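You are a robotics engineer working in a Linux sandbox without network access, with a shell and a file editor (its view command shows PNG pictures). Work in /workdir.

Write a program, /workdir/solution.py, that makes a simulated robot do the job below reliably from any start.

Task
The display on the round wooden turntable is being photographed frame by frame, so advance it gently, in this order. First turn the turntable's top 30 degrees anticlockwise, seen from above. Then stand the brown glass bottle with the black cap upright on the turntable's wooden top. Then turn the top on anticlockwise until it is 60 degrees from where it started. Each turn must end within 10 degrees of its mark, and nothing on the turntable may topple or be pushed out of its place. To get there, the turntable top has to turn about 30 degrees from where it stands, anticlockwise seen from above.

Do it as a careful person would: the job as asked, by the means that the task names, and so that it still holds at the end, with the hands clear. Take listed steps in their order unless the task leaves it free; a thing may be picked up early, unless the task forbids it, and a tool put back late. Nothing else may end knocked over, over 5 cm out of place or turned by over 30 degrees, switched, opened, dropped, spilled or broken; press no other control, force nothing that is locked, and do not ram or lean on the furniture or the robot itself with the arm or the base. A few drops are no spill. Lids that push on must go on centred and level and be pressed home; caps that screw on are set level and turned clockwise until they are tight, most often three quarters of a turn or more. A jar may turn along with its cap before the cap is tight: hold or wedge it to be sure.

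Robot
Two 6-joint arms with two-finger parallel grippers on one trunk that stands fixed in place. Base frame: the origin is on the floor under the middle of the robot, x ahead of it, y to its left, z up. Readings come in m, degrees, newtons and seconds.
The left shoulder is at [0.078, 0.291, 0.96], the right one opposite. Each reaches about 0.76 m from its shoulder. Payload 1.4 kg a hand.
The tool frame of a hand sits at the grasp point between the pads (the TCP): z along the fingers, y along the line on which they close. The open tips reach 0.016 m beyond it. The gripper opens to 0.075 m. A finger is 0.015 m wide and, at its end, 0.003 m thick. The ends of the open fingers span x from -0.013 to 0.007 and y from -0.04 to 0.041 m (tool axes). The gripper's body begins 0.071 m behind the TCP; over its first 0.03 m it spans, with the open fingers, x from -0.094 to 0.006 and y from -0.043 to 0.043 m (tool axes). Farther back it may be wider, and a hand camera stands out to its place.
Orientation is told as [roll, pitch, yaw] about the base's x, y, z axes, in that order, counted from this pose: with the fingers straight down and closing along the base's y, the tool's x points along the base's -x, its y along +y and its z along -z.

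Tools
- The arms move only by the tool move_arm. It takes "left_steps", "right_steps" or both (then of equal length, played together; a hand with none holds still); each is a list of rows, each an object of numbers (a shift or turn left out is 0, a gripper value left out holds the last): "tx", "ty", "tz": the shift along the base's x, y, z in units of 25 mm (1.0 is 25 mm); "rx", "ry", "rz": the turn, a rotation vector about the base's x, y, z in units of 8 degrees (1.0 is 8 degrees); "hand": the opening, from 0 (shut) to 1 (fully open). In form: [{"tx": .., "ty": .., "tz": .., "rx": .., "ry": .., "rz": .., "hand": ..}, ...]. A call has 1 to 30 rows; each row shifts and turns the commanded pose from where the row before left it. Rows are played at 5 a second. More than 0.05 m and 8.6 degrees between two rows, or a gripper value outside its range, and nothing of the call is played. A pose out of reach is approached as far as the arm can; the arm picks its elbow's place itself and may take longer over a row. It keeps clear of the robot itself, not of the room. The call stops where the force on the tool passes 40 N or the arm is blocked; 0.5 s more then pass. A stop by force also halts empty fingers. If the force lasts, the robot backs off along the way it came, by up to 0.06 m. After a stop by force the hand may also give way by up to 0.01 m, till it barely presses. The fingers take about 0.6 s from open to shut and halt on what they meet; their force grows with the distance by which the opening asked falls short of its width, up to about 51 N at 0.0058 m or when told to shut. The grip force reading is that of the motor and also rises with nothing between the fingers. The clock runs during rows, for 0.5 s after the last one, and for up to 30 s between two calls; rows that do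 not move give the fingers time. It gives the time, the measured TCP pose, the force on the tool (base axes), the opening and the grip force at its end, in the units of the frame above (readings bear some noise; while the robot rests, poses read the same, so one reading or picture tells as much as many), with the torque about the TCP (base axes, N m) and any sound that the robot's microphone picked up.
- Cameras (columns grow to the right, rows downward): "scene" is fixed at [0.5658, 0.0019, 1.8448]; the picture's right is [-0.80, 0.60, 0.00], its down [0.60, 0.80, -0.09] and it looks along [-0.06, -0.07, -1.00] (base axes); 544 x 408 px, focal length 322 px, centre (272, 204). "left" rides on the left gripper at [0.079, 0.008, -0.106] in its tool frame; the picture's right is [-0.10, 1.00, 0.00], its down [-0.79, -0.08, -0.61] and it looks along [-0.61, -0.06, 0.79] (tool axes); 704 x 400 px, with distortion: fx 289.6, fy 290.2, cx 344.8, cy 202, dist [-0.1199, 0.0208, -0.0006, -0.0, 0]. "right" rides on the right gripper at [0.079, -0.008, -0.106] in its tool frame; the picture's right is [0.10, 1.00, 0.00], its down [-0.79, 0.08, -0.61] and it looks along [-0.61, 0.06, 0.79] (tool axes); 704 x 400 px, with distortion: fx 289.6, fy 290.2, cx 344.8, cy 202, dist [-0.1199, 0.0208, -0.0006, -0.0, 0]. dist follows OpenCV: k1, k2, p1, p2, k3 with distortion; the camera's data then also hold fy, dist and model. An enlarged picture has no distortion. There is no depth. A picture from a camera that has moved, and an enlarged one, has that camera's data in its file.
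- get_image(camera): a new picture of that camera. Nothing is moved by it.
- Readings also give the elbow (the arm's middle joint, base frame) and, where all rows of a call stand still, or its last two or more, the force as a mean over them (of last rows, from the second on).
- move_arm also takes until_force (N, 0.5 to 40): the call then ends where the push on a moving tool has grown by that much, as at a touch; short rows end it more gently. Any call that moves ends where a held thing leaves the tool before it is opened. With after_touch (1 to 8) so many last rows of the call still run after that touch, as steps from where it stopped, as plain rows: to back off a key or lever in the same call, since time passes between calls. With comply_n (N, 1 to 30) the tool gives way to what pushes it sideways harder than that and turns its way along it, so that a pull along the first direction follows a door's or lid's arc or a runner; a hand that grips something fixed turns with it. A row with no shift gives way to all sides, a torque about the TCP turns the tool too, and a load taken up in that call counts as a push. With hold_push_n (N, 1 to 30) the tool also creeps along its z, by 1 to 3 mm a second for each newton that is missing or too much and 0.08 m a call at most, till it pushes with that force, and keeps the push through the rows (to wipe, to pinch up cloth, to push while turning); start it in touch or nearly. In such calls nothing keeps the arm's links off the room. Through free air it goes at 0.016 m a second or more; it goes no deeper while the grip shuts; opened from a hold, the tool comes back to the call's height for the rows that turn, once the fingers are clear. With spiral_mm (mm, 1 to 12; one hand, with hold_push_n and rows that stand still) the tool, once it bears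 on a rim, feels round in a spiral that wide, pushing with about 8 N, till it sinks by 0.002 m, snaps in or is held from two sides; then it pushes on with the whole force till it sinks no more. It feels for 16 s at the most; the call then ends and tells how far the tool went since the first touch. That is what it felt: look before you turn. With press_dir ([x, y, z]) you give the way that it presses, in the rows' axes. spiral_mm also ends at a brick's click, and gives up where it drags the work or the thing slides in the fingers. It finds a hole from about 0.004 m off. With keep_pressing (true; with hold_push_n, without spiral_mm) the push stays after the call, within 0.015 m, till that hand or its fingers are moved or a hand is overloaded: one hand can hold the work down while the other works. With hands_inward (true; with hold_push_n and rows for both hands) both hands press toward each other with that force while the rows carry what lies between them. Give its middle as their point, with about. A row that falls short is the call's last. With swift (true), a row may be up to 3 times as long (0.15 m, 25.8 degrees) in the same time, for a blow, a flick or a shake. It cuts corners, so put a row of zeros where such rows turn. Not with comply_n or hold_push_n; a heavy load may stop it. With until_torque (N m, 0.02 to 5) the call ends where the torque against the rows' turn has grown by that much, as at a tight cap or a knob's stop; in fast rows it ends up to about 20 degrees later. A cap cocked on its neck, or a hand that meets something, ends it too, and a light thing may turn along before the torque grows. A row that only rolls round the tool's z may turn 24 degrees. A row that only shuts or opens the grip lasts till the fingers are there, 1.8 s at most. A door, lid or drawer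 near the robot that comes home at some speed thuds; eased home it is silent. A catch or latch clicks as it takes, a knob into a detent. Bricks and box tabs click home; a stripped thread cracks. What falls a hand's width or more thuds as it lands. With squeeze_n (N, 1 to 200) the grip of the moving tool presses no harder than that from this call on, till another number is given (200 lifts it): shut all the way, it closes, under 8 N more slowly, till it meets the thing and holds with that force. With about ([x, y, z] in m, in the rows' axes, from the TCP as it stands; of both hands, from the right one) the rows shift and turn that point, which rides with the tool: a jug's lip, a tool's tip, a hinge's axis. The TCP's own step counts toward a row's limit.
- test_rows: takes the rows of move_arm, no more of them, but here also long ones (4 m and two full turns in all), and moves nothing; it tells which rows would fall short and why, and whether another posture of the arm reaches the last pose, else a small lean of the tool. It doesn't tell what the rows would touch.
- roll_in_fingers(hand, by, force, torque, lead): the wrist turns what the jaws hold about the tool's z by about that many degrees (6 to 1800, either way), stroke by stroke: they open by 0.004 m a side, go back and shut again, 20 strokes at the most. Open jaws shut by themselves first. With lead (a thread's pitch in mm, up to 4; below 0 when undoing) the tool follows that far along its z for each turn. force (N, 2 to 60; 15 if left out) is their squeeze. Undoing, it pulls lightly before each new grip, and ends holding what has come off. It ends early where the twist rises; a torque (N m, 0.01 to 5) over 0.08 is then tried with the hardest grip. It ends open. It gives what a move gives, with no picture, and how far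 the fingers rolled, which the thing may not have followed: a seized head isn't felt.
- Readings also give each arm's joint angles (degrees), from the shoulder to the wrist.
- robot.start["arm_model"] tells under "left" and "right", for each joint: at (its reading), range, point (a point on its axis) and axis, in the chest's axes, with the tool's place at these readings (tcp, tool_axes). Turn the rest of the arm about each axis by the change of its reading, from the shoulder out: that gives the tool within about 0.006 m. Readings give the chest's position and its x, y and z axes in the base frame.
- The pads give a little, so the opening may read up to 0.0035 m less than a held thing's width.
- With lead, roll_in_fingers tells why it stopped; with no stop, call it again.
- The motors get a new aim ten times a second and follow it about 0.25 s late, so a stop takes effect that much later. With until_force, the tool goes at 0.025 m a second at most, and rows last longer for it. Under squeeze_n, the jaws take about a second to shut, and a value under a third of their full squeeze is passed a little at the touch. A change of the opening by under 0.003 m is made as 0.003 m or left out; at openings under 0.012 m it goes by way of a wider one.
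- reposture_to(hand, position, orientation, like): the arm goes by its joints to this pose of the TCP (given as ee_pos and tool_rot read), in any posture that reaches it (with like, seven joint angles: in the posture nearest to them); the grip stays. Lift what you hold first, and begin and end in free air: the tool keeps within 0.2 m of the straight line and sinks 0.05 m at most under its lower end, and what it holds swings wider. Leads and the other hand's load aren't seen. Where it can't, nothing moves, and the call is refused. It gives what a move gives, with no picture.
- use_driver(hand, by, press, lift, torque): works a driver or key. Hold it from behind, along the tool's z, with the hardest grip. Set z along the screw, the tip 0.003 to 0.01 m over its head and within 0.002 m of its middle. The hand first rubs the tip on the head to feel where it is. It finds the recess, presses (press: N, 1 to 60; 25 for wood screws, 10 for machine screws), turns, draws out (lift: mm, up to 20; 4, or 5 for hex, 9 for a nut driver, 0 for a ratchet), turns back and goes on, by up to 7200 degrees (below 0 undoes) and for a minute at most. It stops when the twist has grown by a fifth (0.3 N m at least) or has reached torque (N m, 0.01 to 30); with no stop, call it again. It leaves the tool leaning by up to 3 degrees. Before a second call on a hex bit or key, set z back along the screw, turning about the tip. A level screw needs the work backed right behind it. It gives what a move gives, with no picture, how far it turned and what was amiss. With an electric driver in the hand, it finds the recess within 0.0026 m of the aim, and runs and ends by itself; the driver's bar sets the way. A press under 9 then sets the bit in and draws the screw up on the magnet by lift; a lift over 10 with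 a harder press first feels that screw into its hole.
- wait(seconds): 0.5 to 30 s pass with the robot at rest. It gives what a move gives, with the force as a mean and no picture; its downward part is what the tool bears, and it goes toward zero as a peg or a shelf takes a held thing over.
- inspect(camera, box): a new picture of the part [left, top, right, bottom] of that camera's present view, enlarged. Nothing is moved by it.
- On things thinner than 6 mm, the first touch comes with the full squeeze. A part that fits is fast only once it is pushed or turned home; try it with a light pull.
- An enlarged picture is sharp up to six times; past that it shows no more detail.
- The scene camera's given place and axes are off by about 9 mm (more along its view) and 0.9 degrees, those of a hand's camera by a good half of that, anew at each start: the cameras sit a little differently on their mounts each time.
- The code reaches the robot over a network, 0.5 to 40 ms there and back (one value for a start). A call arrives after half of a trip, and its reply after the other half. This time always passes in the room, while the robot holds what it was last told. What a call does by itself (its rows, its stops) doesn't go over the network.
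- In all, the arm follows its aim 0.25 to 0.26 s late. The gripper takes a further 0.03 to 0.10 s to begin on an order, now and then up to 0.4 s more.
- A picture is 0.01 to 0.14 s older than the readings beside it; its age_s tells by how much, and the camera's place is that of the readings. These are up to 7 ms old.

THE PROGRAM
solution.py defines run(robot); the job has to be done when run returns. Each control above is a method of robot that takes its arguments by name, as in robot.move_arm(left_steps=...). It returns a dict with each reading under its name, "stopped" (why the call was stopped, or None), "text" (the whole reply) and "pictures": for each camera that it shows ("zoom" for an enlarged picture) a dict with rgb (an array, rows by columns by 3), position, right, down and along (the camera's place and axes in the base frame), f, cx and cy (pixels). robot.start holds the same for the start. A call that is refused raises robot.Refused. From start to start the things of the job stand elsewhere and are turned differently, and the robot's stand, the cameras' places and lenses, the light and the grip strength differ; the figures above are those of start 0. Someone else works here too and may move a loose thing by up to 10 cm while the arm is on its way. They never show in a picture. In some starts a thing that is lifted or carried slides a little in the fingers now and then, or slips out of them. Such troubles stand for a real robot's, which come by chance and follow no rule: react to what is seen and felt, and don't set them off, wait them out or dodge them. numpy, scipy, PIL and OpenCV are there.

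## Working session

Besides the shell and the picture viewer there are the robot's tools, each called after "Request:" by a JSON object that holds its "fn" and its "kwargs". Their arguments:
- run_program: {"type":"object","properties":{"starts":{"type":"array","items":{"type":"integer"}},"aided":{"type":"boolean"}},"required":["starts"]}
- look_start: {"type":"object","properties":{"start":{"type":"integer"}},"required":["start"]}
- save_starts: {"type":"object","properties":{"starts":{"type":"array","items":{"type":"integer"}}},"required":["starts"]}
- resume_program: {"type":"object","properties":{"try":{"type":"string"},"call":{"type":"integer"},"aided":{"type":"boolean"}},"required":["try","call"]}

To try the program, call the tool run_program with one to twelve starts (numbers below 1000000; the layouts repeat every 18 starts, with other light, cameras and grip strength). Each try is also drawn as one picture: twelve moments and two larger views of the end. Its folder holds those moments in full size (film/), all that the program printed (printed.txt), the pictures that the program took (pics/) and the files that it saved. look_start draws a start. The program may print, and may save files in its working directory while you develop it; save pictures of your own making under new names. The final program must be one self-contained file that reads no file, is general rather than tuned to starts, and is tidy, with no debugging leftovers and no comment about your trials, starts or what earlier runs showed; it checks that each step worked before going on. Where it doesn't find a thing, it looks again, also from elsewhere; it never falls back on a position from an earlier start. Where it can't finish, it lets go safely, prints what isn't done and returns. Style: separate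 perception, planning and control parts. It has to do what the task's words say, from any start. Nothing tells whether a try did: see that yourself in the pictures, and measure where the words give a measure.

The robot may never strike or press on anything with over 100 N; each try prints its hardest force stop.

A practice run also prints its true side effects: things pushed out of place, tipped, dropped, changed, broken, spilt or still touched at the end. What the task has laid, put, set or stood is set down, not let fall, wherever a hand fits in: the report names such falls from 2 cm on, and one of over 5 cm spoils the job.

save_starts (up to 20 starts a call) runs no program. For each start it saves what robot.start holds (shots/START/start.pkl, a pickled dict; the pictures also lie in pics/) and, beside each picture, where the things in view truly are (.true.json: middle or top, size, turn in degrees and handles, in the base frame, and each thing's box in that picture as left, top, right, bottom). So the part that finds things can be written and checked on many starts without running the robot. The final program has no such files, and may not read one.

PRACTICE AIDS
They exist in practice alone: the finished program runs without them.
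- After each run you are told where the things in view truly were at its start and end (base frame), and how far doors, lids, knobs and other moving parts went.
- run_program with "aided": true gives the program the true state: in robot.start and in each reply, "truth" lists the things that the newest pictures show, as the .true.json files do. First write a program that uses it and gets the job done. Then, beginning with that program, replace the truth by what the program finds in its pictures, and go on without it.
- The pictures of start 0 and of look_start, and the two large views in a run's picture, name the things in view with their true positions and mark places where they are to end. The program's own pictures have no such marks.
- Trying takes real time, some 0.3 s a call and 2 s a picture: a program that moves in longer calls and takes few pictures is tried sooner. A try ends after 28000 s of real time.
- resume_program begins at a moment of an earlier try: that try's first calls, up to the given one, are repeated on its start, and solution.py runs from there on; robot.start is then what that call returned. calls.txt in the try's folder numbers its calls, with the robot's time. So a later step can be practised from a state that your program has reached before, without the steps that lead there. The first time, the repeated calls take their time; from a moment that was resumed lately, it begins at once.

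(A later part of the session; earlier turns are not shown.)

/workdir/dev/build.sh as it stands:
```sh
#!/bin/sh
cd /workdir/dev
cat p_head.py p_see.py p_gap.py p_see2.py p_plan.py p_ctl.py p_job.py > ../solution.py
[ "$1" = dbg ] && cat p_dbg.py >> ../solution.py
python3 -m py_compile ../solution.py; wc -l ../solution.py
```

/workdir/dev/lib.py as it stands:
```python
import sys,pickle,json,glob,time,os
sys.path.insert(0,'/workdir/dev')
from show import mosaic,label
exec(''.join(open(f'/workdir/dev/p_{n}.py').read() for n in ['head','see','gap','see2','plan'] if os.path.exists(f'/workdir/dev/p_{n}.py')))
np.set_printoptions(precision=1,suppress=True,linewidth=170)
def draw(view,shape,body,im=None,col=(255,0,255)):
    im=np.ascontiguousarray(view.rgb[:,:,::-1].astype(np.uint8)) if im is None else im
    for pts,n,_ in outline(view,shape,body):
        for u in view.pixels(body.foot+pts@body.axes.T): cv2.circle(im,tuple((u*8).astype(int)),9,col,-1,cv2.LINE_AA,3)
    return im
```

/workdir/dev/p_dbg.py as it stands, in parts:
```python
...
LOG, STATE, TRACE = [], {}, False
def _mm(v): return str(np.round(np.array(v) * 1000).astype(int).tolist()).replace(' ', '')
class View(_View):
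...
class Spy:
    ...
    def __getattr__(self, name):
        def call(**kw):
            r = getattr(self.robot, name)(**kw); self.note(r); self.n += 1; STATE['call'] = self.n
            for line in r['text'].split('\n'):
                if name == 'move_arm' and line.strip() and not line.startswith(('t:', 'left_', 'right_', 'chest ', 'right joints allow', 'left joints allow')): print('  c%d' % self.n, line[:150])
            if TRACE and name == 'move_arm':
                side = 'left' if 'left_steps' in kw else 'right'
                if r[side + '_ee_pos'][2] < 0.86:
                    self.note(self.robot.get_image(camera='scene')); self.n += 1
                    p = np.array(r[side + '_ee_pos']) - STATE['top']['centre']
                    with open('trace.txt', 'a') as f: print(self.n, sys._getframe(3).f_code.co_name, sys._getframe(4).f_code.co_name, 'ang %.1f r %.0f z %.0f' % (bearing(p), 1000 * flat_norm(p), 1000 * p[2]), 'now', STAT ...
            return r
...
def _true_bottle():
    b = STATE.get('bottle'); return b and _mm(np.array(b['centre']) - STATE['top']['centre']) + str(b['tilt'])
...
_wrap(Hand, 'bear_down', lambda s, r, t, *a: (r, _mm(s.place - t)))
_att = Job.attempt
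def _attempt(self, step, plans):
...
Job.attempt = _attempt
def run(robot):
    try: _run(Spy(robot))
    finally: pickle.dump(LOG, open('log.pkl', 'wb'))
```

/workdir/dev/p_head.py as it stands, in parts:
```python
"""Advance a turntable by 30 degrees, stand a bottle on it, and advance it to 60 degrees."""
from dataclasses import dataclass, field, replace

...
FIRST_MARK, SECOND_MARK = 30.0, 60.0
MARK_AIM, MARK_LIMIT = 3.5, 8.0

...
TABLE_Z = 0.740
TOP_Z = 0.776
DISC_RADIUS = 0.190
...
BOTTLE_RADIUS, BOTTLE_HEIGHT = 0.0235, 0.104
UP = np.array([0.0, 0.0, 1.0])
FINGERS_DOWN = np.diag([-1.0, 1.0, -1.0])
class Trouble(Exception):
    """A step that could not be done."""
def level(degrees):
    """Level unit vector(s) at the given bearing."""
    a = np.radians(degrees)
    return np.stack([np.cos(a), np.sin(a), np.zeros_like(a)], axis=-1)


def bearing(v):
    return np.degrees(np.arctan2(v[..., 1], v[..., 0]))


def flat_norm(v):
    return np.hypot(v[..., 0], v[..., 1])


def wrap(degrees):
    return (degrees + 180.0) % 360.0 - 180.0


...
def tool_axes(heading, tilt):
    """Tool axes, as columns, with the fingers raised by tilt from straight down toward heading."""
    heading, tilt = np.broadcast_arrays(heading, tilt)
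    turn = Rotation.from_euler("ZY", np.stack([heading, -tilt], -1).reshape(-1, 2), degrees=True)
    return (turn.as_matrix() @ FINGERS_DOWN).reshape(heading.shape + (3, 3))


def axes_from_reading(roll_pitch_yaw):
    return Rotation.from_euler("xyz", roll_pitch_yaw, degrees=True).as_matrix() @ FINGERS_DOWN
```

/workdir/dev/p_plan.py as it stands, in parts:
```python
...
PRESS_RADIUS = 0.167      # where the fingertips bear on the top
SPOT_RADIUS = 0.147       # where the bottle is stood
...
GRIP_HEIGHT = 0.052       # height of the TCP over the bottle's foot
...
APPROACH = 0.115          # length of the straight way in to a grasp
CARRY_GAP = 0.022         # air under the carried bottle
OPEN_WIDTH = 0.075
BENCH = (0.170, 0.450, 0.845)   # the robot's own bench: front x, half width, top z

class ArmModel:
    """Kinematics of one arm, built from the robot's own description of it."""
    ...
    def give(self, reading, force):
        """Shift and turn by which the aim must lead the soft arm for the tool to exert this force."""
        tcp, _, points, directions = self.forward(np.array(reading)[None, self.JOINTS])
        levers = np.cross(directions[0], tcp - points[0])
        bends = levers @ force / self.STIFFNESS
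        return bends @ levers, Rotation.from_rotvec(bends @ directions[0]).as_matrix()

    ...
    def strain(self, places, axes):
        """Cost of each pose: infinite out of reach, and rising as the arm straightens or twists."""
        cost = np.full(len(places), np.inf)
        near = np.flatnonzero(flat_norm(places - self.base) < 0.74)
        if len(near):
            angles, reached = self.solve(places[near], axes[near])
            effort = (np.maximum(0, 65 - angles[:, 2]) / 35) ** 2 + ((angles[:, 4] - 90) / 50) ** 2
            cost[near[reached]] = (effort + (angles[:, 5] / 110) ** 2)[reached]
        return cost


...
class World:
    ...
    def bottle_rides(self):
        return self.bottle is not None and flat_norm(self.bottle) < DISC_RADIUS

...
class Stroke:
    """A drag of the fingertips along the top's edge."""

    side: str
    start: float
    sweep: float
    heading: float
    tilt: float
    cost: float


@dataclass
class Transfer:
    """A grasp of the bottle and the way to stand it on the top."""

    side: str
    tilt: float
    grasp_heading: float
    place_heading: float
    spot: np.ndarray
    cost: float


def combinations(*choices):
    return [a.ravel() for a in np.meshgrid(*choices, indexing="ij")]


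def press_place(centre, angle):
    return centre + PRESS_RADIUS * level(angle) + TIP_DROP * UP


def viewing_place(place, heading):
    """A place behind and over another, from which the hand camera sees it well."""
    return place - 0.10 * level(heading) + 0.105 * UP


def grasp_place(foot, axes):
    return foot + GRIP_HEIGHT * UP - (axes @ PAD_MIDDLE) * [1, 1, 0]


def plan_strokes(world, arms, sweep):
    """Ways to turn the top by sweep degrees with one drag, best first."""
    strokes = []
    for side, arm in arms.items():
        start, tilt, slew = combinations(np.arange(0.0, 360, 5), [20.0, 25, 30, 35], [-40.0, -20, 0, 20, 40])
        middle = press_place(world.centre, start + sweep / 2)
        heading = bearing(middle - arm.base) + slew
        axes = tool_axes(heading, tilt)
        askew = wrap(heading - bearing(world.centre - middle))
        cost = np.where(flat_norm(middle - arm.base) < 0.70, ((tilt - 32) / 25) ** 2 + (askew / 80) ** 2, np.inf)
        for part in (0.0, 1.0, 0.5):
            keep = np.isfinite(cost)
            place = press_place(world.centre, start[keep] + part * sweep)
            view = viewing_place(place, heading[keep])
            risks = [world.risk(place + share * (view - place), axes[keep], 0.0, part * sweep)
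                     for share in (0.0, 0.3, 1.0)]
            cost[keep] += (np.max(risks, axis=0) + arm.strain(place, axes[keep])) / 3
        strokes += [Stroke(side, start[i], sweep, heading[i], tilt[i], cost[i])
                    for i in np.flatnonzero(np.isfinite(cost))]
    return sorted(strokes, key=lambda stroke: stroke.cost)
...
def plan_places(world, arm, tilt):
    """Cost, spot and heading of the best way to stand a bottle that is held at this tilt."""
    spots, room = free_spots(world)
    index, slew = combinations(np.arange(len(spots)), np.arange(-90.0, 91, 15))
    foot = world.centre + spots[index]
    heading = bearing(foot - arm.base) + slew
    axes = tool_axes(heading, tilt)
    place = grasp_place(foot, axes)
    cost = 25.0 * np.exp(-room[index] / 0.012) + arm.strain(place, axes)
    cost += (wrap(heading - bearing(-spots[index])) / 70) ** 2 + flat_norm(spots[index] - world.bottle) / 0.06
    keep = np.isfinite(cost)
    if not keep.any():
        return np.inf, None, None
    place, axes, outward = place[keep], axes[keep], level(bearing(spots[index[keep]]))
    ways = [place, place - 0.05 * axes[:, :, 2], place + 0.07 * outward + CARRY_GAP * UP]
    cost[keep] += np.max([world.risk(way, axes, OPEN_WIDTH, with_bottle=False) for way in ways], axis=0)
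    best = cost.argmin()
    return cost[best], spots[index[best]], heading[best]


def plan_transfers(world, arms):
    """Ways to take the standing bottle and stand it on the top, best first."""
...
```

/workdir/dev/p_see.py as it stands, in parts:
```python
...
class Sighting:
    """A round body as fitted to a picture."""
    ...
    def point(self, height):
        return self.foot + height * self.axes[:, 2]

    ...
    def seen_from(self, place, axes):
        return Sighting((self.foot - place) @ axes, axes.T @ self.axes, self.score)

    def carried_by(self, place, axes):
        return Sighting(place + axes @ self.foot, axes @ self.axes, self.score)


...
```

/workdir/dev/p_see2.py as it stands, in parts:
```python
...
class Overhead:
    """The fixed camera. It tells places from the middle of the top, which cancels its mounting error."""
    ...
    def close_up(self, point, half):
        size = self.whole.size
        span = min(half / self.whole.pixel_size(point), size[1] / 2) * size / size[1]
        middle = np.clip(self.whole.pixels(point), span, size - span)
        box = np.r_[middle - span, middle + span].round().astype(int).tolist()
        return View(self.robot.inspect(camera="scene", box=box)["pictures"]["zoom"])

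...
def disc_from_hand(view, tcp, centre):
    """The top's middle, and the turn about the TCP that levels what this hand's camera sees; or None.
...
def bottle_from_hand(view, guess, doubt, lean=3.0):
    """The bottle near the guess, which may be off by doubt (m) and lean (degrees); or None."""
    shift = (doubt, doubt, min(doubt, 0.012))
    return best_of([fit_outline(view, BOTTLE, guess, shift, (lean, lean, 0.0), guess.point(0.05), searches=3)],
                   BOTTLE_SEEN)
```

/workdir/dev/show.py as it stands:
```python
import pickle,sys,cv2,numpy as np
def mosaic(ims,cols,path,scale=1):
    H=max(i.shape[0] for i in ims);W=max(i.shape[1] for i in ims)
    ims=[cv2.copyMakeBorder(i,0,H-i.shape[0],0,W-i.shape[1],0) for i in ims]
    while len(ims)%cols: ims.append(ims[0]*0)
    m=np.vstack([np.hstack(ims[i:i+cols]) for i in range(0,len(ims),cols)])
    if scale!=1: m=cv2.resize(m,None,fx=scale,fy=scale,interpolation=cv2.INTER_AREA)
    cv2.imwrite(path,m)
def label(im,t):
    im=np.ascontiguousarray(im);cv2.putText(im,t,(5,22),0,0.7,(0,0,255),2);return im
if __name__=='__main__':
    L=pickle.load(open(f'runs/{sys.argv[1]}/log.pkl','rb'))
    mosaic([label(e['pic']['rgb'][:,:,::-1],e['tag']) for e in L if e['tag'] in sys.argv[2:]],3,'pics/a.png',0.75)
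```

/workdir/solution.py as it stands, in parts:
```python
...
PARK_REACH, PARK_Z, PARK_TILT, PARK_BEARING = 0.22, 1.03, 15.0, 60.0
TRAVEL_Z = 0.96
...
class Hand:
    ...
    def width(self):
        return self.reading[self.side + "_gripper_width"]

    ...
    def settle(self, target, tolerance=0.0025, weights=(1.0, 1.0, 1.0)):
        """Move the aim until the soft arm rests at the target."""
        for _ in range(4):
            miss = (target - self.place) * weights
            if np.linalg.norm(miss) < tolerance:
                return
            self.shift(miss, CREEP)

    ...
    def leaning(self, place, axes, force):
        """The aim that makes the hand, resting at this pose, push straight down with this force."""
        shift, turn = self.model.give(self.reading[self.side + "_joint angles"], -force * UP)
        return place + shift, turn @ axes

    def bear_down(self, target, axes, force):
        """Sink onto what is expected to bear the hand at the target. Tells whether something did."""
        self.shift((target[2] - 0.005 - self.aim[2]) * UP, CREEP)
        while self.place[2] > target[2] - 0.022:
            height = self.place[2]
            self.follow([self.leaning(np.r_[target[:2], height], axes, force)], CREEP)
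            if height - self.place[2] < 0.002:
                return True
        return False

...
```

```bash
cd /workdir && cat > dev/p_ctl.py <<'E'


# ======================================================================================
# Control
# ======================================================================================

ROW_SHIFT, ROW_TURN, ROWS_PER_CALL, ROWS_PER_SECOND = 0.025, 8.0, 30, 5
FAST, SLOW, CREEP = 0.16, 0.06, 0.025    # m/s
DRAG_FORCE, SET_FORCE = 7.0, 3.0         # N


class Hand:
    """One arm. It keeps the pose it was told (its aim) beside the pose it reads; a pose is (place, axes)."""

    def __init__(self, robot, side):
        self.robot, self.side = robot, side
        self.model = ArmModel(robot.start, side)
        self.reading = robot.start
        self.aim, self.aim_axes = self.place, self.axes
        self.aim_known = True

    @property
    def place(self):
        return np.array(self.reading[self.side + "_ee_pos"])

    @property
    def axes(self):
        return axes_from_reading(self.reading[self.side + "_tool_rot"])

    @property
    def width(self):
        return self.reading[self.side + "_gripper_width"]

    @property
    def joints(self):
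        return self.reading[self.side + "_joint angles"]

    def grips_something(self):
        return 0.012 < self.width < OPEN_WIDTH - 0.012

    def look(self):
        self.reading = {**self.reading, **self.robot.get_image(camera=self.side)}
        return View(self.reading["pictures"][self.side])

    def rows(self, poses, step, turn_step):
        rows, place, axes = [], self.aim, self.aim_axes
        for next_place, next_axes in poses:
            shift = next_place - place
            turn = Rotation.from_matrix(next_axes @ axes.T).as_rotvec(degrees=True)
            count = int(np.ceil(max(np.linalg.norm(shift) / step, np.linalg.norm(turn) / turn_step, 1e-6)))
            values = np.r_[shift / ROW_SHIFT, turn / ROW_TURN] / count
            rows += [dict(zip(("tx", "ty", "tz", "rx", "ry", "rz"), values.tolist())) for _ in range(count)]
            place, axes = next_place, next_axes
        return rows

    def reaches(self, poses):
        """Whether the robot finds that it can go to the first of these poses and on through the others."""
        way = way_to(self.model.base, (self.aim, self.aim_axes), poses[0])[-2::-4][::-1]
        rows = self.rows(way + poses, np.inf, np.inf)
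        return "fall short" not in self.robot.test_rows(**{self.side + "_steps": rows})["text"]

    def play(self, rows, strict=True):
        for first in range(0, len(rows), ROWS_PER_CALL):
            self.reading = self.robot.move_arm(**{self.side + "_steps": rows[first:first + ROWS_PER_CALL]})
            fell_short = "out of reach" in self.reading["text"]
            self.aim_known = self.aim_known and not fell_short
            if self.reading["stopped"] or (strict and fell_short):
                self.aim, self.aim_axes = self.place, self.axes
                raise Trouble(f"the {self.side} arm was stopped: {self.reading['stopped'] or 'out of reach'}")

    def follow(self, poses, speed, opening=None, strict=True):
        rows = self.rows(poses, speed / ROWS_PER_SECOND, 7.0)
        if opening is not None:
            rows[0]["hand"] = opening
        self.aim, self.aim_axes = poses[-1]
        self.play(rows, strict)

    def shift(self, by, speed, strict=True):
        self.follow([(self.aim + by, self.aim_axes)], speed, strict=strict)

    def settle(self, target, weights=(1.0, 1.0, 1.0)):
        """Move the aim until the soft arm rests at the target."""
        for _ in range(4):
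            miss = (target - self.place) * weights
            if np.linalg.norm(miss) < 0.0025:
                return
            if np.linalg.norm(target - self.aim - miss) > 0.06 and all(weights):
                raise Trouble(f"the {self.side} hand is held back")
            self.shift(miss, CREEP)

    def go(self, target, weights=(1.0, 1.0, 1.0)):
        self.shift((target - self.place) * weights, SLOW)
        self.settle(target, weights)

    def travel(self, goal, opening):
        self.follow(way_to(self.model.base, (self.aim, self.aim_axes), goal), FAST, opening)

    def park(self, outward):
        """Draw the hand in and swing it aside, out of the fixed camera's view of the work."""
        way = way_home(self.model.base, (self.aim, self.aim_axes), outward * np.sign(self.model.base[1]))
        if np.linalg.norm(way[-1][0] - self.aim) > 0.002:
            self.follow(way, FAST, strict=False)
        if not self.aim_known:
            orientation = Rotation.from_matrix(self.aim_axes @ FINGERS_DOWN).as_euler("xyz", degrees=True)
            self.reading = self.robot.reposture_to(hand=self.side, position=self.aim.tolist(),
                                                   orientation=orientation.tolist(), like=list(self.joints))
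            self.aim_known = True

    def leaning(self, place, axes, force):
        """The aim that makes the hand, resting at this pose, push straight down with this force."""
        shift, turn = self.model.give(self.joints, -force * UP)
        return place + shift, turn @ axes

    def bear_down(self, target, axes, force, depth=0.022):
        """Sink onto what is expected to bear the hand at the target. Tells whether something did."""
        self.shift((target[2] - 0.005 - self.aim[2]) * UP, CREEP, strict=False)
        if self.place[2] > target[2] + 0.003:
            self.shift(max(target[2] - self.place[2], -0.012) * UP, CREEP, strict=False)
        while self.place[2] > target[2] - depth:
            height = self.place[2]
            self.follow([self.leaning(np.r_[target[:2], height], axes, force)], CREEP, strict=False)
            if height - self.place[2] < 0.002:
                return True
        return False

    def relax(self, axes):
        self.follow([(self.place, axes)], CREEP, strict=False)

    def shut(self):
        self.play([{"hand": 0.0}, {}])

    def open(self):
        openings = np.linspace(self.width / OPEN_WIDTH, 1.0, 5)
        self.play([{"hand": opening} for opening in openings.tolist()], strict=False)

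    def back_off(self):
        if self.place[2] < TRAVEL_Z - 0.06:
            self.follow([(self.place - 0.07 * self.axes[:, 2] + 0.025 * UP, self.aim_axes)], SLOW, strict=False)
E
python3 - <<'E'
s=open('/workdir/dev/p_ctl.py').read()
s=s.replace('''            if np.linalg.norm(target - self.aim - miss) > 0.06 and all(weights):''','''            if np.linalg.norm((self.aim + miss - self.place) * weights) > 0.06:''')
open('/workdir/dev/p_ctl.py','w').write(s)
s=open('/workdir/dev/p_plan.py').read()
s=s.replace("CARRY_GAP = 0.022         # air under the carried bottle\n","GATE_RADIUS = 0.240       # where the bottle rises from the table's height to the top's\nCARRY_GAP = 0.019         # air under the carried bottle\n")
s=s.replace("BENCH = (0.170","PARK_REACH, PARK_Z, PARK_TILT = 0.22, 1.03, 15.0\nTRAVEL_Z, TRAVEL_REACH = 0.98, 0.52\nBENCH = (0.170")
s=s.replace('''    tilt: float
    cost: float


@dataclass
class Transfer''','''    tilt: float
    cost: float

    def view(self, centre, share):
        """The pose over this share of the drag, from which the hand camera sees the top."""
        place = viewing_place(press_place(centre, self.start + share * self.sweep), self.heading)
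        return place, tool_axes(self.heading, self.tilt)

    def key_poses(self, world):
        presses = [(press_place(world.centre, self.start + share * self.sweep) - 0.02 * UP,
                    tool_axes(self.heading, self.tilt)) for share in (0.0, 0.5, 1.0)]
        return [self.view(world.centre, 0.5), self.view(world.centre, 0.0), *presses, self.view(world.centre, 1.0)]


@dataclass
class Transfer''')
s=s.replace('''    spot: np.ndarray
    cost: float

''','''    spot: np.ndarray
    cost: float

    def way_to_gate(self, centre, grasp, height):
        """Poses round the turntable at this height, from over the grasp to the rim beside the spot."""
        first = np.array([bearing(grasp - centre), flat_norm(grasp - centre), self.grasp_heading])
        change = np.array([wrap(bearing(self.spot) - first[0]), GATE_RADIUS - first[1],
                           wrap(self.place_heading - self.grasp_heading)])
        return [(centre * [1, 1, 0] + reach * level(angle) + height * UP, tool_axes(heading, self.tilt))
                for angle, reach, heading in first + np.linspace(0, 1, 5)[:, None] * change]

    def key_poses(self, world):
        """The way of the transfer, with some play round the grasp for what the hand's camera will correct."""
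        axes, last_axes = tool_axes(self.grasp_heading, self.tilt), tool_axes(self.place_heading, self.tilt)
        grasp = grasp_place(world.centre + world.bottle, axes)
        play = [(grasp + 0.022 * level(angle) - 0.012 * UP, axes) for angle in (0.0, 90.0, 180.0, 270.0)]
        return [(grasp - APPROACH * axes[:, 2], axes), *play,
                *self.way_to_gate(world.centre, grasp, grasp[2] + CARRY_GAP),
                (grasp_place(world.centre + self.spot, last_axes) - 0.015 * UP, last_axes)]


def swing(base, start, goal):
    """Poses that carry a hand round its shoulder from one pose to another."""
    def polar(place, axes):
        azimuth, heading = bearing(place - base), bearing(axes[:, 1]) - 90.0
        tilt = np.degrees(np.arcsin(axes[:, 2] @ level(heading)))
        return np.array([azimuth, flat_norm(place - base), place[2], wrap(heading - azimuth), tilt])

    first, last = polar(*start), polar(*goal)
    count = int(np.ceil(max((np.abs(last - first) / [6.5, 0.03, 0.03, 6.5, 6.5]).max(), 1)))
    return [(base + reach * level(azimuth) + z * UP, tool_axes(azimuth + slew, tilt))
            for azimuth, reach, z, slew, tilt in np.linspace(first, last, count + 1)[1:]]


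def tucked(base, azimuth):
    return base + PARK_REACH * level(azimuth) + PARK_Z * UP, tool_axes(azimuth, PARK_TILT)


def overhead_of(base, place, axes):
    """A pose above all that stands on the table, as near to this one as the arm reaches there."""
    out = place - base
    return base + min(flat_norm(out), TRAVEL_REACH) * level(bearing(out)) + max(TRAVEL_Z, place[2]) * UP, axes


def way_to(base, parked, goal):
    """Poses from the parked hand round to the goal's bearing, out, and down to the goal."""
    turned = tucked(base, bearing(goal[0] - base))
    return swing(base, parked, turned) + swing(base, turned, overhead_of(base, *goal)) + [goal]


def way_home(base, start, azimuth):
    """Poses up, in, and round to the parking place at this bearing."""
    risen, drawn_in = overhead_of(base, *start), tucked(base, bearing(start[0] - base))
    return [risen] + swing(base, risen, drawn_in) + swing(base, drawn_in, tucked(base, azimuth))

''')
s=s.replace("place + 0.07 * outward + CARRY_GAP * UP]","place + 0.05 * outward + CARRY_GAP * UP,\n            place + (GATE_RADIUS - SPOT_RADIUS) * outward + (CARRY_GAP + TABLE_Z - TOP_Z) * UP]")
open('/workdir/dev/p_plan.py','w').write(s)
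E
cat > dev/p_job.py <<'E'


class Job:
    """The steps of the job. Each one is checked from above, and tried again where it hasn't worked."""

    def __init__(self, robot):
        self.hands = {side: Hand(robot, side) for side in ("left", "right")}
        self.arms = {side: hand.model for side, hand in self.hands.items()}
        self.overhead = Overhead(robot)
        self.world = None

    def survey(self):
        """Take stock with the hands out of the way; where something is missing, with them elsewhere."""
        world = None
        for outward in (60.0, 85.0, 25.0):
            for hand in self.hands.values():
                hand.park(outward)
            world = self.overhead.survey() or world
            if world and world.bottle is not None:
                break
        if world is None:
            raise Trouble("the turntable's top can't be made out")
        self.world = world

    def attempt(self, step, plans):
        """Carry out the best plan that the arm can reach, clear away whatever came of it, and take stock."""
        plan = next((plan for plan in plans[:60] if self.hands[plan.side].reaches(plan.key_poses(self.world))), None)
        if plan is None:
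            raise Trouble("there is no free way within reach")
        try:
            step(self.hands[plan.side], plan)
        except Trouble as trouble:
            print("This step is begun anew:", trouble)
            self.let_go(self.hands[plan.side])
        self.survey()

    def let_go(self, hand):
        """Set down whatever the fingers still have hold of, and draw back."""
        for _ in range(3):
            with suppress(Trouble):
                if hand.grips_something():
                    self.set_down_here(hand)
                hand.back_off()
                return

    def set_down_here(self, hand):
        axes, out = hand.aim_axes, hand.place - self.world.centre
        if abs(flat_norm(out) - DISC_RADIUS - 0.005) < 0.027:
            hand.shift((GATE_RADIUS - flat_norm(out)) * level(bearing(out)), SLOW, strict=False)
        hand.bear_down(hand.place, axes, SET_FORCE, depth=hand.place[2] - TABLE_Z - 0.025)
        hand.relax(axes)
        hand.open()

    def locate_disc(self, hand):
        found = disc_from_hand(hand.look(), hand.place, self.world.centre)
        if found is None:
            hand.shift(0.02 * level(bearing(hand.place - self.world.centre)) + 0.015 * UP, SLOW)
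            found = disc_from_hand(hand.look(), hand.place, self.world.centre)
        if found is None:
            raise Trouble("the hand's camera doesn't find the top")
        return found

    def turn_to(self, mark):
        for _ in range(5):
            if abs(mark - self.world.turned) <= MARK_AIM:
                break
            self.attempt(self.drag, plan_strokes(self.world, self.arms, mark - self.world.turned))
        if abs(mark - self.world.turned) > MARK_LIMIT:
            raise Trouble(f"the top stands at {self.world.turned:.0f} degrees")

    def drag(self, hand, stroke):
        """Bear on the top's free edge with the shut fingertips and lead it round."""
        hand.travel(stroke.view(self.world.centre, 0.5), opening=0.0)
        centre, _ = self.locate_disc(hand)
        axes, first = hand.aim_axes, press_place(centre, stroke.start)
        hand.follow([stroke.view(centre, 0.0), (first + 0.03 * UP, axes)], SLOW)
        hand.settle(first, weights=(1, 1, 0))
        if not hand.bear_down(first, axes, DRAG_FORCE):
            raise Trouble("the fingertips didn't meet the top")
        start = bearing(hand.place - centre)
        shares = 0.5 - 0.5 * np.cos(np.linspace(0, np.pi, 21)[1:])
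        hand.follow([(hand.aim + PRESS_RADIUS * (level(start + share * stroke.sweep) - level(start)), hand.aim_axes)
                     for share in shares], FAST, strict=False)
        for _ in range(2):
            short = stroke.sweep - wrap(bearing(hand.place - centre) - start)
            if 1.0 < abs(short) < 12.0:
                hand.shift(np.radians(short) * PRESS_RADIUS * level(start + stroke.sweep + 90), CREEP, strict=False)
        hand.relax(axes)
        hand.follow([hand.leaning(hand.place, axes, -4.0)], CREEP)
        hand.follow([stroke.view(centre, 1.0)], SLOW)

    def stand_bottle(self):
        for _ in range(8):
            if self.world.bottle is None:
                raise Trouble("the bottle can't be found standing")
            if self.world.bottle_rides():
                return
            self.turn_to(FIRST_MARK)
            self.attempt(self.transfer, plan_transfers(self.world, self.arms))
        if not self.world.bottle_rides():
            raise Trouble("the bottle wouldn't be carried over")

    def transfer(self, hand, plan):
        first_hold = self.take_bottle(hand, plan)
        self.set_bottle(hand, plan, first_hold, self.carry_bottle(hand, plan, first_hold))

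    def take_bottle(self, hand, plan):
        """Close in on the bottle by the hand's camera and grip it. Gives its pose in the tool frame."""
        hand.travel(plan.key_poses(self.world)[0], opening=1.0)
        axes, bottle = hand.aim_axes, Sighting(self.world.centre + self.world.bottle)
        for doubt, back in ((0.02, 0.06), (0.008, 0.0), (0.006, 0.0)):
            bottle = bottle_from_hand(hand.look(), bottle, doubt)
            if bottle is None:
                raise Trouble("the bottle isn't where it was")
            hand.go(grasp_place(bottle.point(GRIP_HEIGHT) - GRIP_HEIGHT * UP, axes) - back * axes[:, 2])
        hand.shut()
        return self.held_bottle(hand, bottle.seen_from(hand.place, hand.axes))

    def held_bottle(self, hand, last_hold):
        """The bottle's present pose in the tool frame."""
        view = hand.look()
        if abs(hand.width - 2 * BOTTLE_RADIUS) > 0.006:
            raise Trouble("the bottle's body isn't between the fingers")
        bottle = bottle_from_hand(view, last_hold.carried_by(hand.place, hand.axes), 0.008, lean=5.0)
        if bottle is None:
            raise Trouble("the bottle doesn't sit in the fingers as it did")
        return bottle.seen_from(hand.place, hand.axes)

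    def carry_bottle(self, hand, plan, hold):
        """Carry the bottle low over the table to the rim beside its spot, and raise it to the top's height."""
        height, below = hand.place[2] + CARRY_GAP, (hand.axes @ hold.foot)[2]
        hand.go(np.r_[hand.place[:2], height], weights=(0, 0, 1))
        hand.follow(plan.way_to_gate(self.world.centre, hand.aim, hand.aim[2]), SLOW)
        hold = self.held_bottle(hand, hold)
        height += TOP_Z - TABLE_Z + below - (hand.axes @ hold.foot)[2]
        hand.go(np.r_[hand.place[:2], height], weights=(0, 0, 1))
        return hold

    def set_bottle(self, hand, plan, first_hold, hold):
        """Bring the bottle over its spot, lower it until the top bears it, and leave it there."""
        centre, levelling = self.locate_disc(hand)
        hold = self.held_bottle(hand, hold)
        for _ in range(3):
            axes = tool_axes(plan.place_heading, plan.tilt + righting_tilt(first_hold, hold))
            if not np.allclose(axes, hand.aim_axes):
                hand.follow([(hand.aim, axes)], SLOW)
            target = centre + plan.spot - levelling @ hand.axes @ hold.foot
            if hand.place[2] < target[2] + 0.6 * CARRY_GAP:
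                hand.go(target + CARRY_GAP * UP, weights=(0, 0, 1))
            hand.go(target, weights=(1, 1, 0))
            earlier, hold = hold, self.held_bottle(hand, hold)
            if np.linalg.norm(hold.foot - earlier.foot) < 0.006:
                break
        if not hand.bear_down(target, axes, SET_FORCE):
            raise Trouble("the bottle didn't meet the top")
        hand.relax(axes)
        hand.open()
        hand.back_off()

    def withdraw(self):
        for hand in self.hands.values():
            self.let_go(hand)
            with suppress(Trouble):
                hand.park(60.0)


def run(robot):
    job = Job(robot)
    steps = [(f"turning the top to {FIRST_MARK:.0f} degrees", lambda: job.turn_to(FIRST_MARK)),
             ("standing the bottle on the top", job.stand_bottle),
             (f"turning the top to {SECOND_MARK:.0f} degrees", lambda: job.turn_to(SECOND_MARK))]
    try:
        job.survey()
        while steps:
            steps[0][1]()
            steps.pop(0)
        print(f"Done: the top stands at {job.world.turned:.1f} degrees with the bottle on it.")
    except (Trouble, robot.Refused) as trouble:
        with suppress(robot.Refused):
            job.withdraw()
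        print(f"Not done: {'; '.join(name for name, _ in steps)} ({trouble}).")
E
cat >> dev/p_plan.py <<'E'


def righting_tilt(first_hold, hold):
    """The change of the hand's tilt that stands a bottle upright after it has swivelled between the pads."""
    first, now = (np.degrees(np.arctan2(body.axes[0, 2], -body.axes[2, 2])) for body in (first_hold, hold))
    return first - now if abs(first - now) > 5.0 else 0.0
E
sed -i 's/^from dataclasses import/from contextlib import suppress\nfrom dataclasses import/; s/MARK_AIM, MARK_LIMIT = 3.5, 8.0/MARK_AIM, MARK_LIMIT = 4.5, 8.5/; /^DISC_PROFILE/d' dev/p_head.py
python3 - <<'E'
import sys
sys.path.insert(0,'/workdir/dev')
from lib import *
for t in(0,30,45):
    R=tool_axes(20.,t);up=Sighting(np.zeros(3)).seen_from(np.zeros(3),R)
    for d in(-10,10):
        # bottle that would be upright if the hand's tilt were t+d
        h=Sighting(np.zeros(3)).seen_from(np.zeros(3),tool_axes(20.,t+d));print(t,d,round(righting_tilt(up,h),1),end=' | ')
s=open('/workdir/dev/p_dbg.py').read()
a=s.index('_att = Job.attempt');b=s.index('def run(robot):\n    try')
s=s[:a]+'''def _announce(name):
    f = getattr(Job, name)
    def g(self, hand, plan):
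        print('  ', *[round(float(v), 1) if isinstance(v, float) else round(float(bearing(v))) if k == 'spot' else v for k, v in vars(plan).items()]); f(self, hand, plan)
    setattr(Job, name, g)
_announce('drag'); _announce('transfer')
_held = Job.held_bottle
def _h(self, hand, last):
    r = _held(self, hand, last); a = r.axes[:, 2]
    with open('holds.txt', 'a') as f: print(STATE['call'], hand.width, _mm(r.point(0.052)), '%.1f %.1f %.2f' % (np.degrees(np.arctan2(a[0], -a[2])), np.degrees(a[1]), r.score), _true_bottle(), _mm(hand.place - np.array(STATE['top']['centre'])) if 'top' in STATE else '', file=f)
    return r
Job.held_bottle = _h
'''+s[b:]
open('/workdir/dev/p_dbg.py','w').write(s)
E
```

```text
0 -10 -10.0 | 0 10 10.0 | 30 -10 -10.0 | 30 10 10.0 | 45 -10 -10.0 | 45 10 10.0 | 
```

```bash
cd /workdir && dev/build.sh dbg
```

```text
1130 ../solution.py
```

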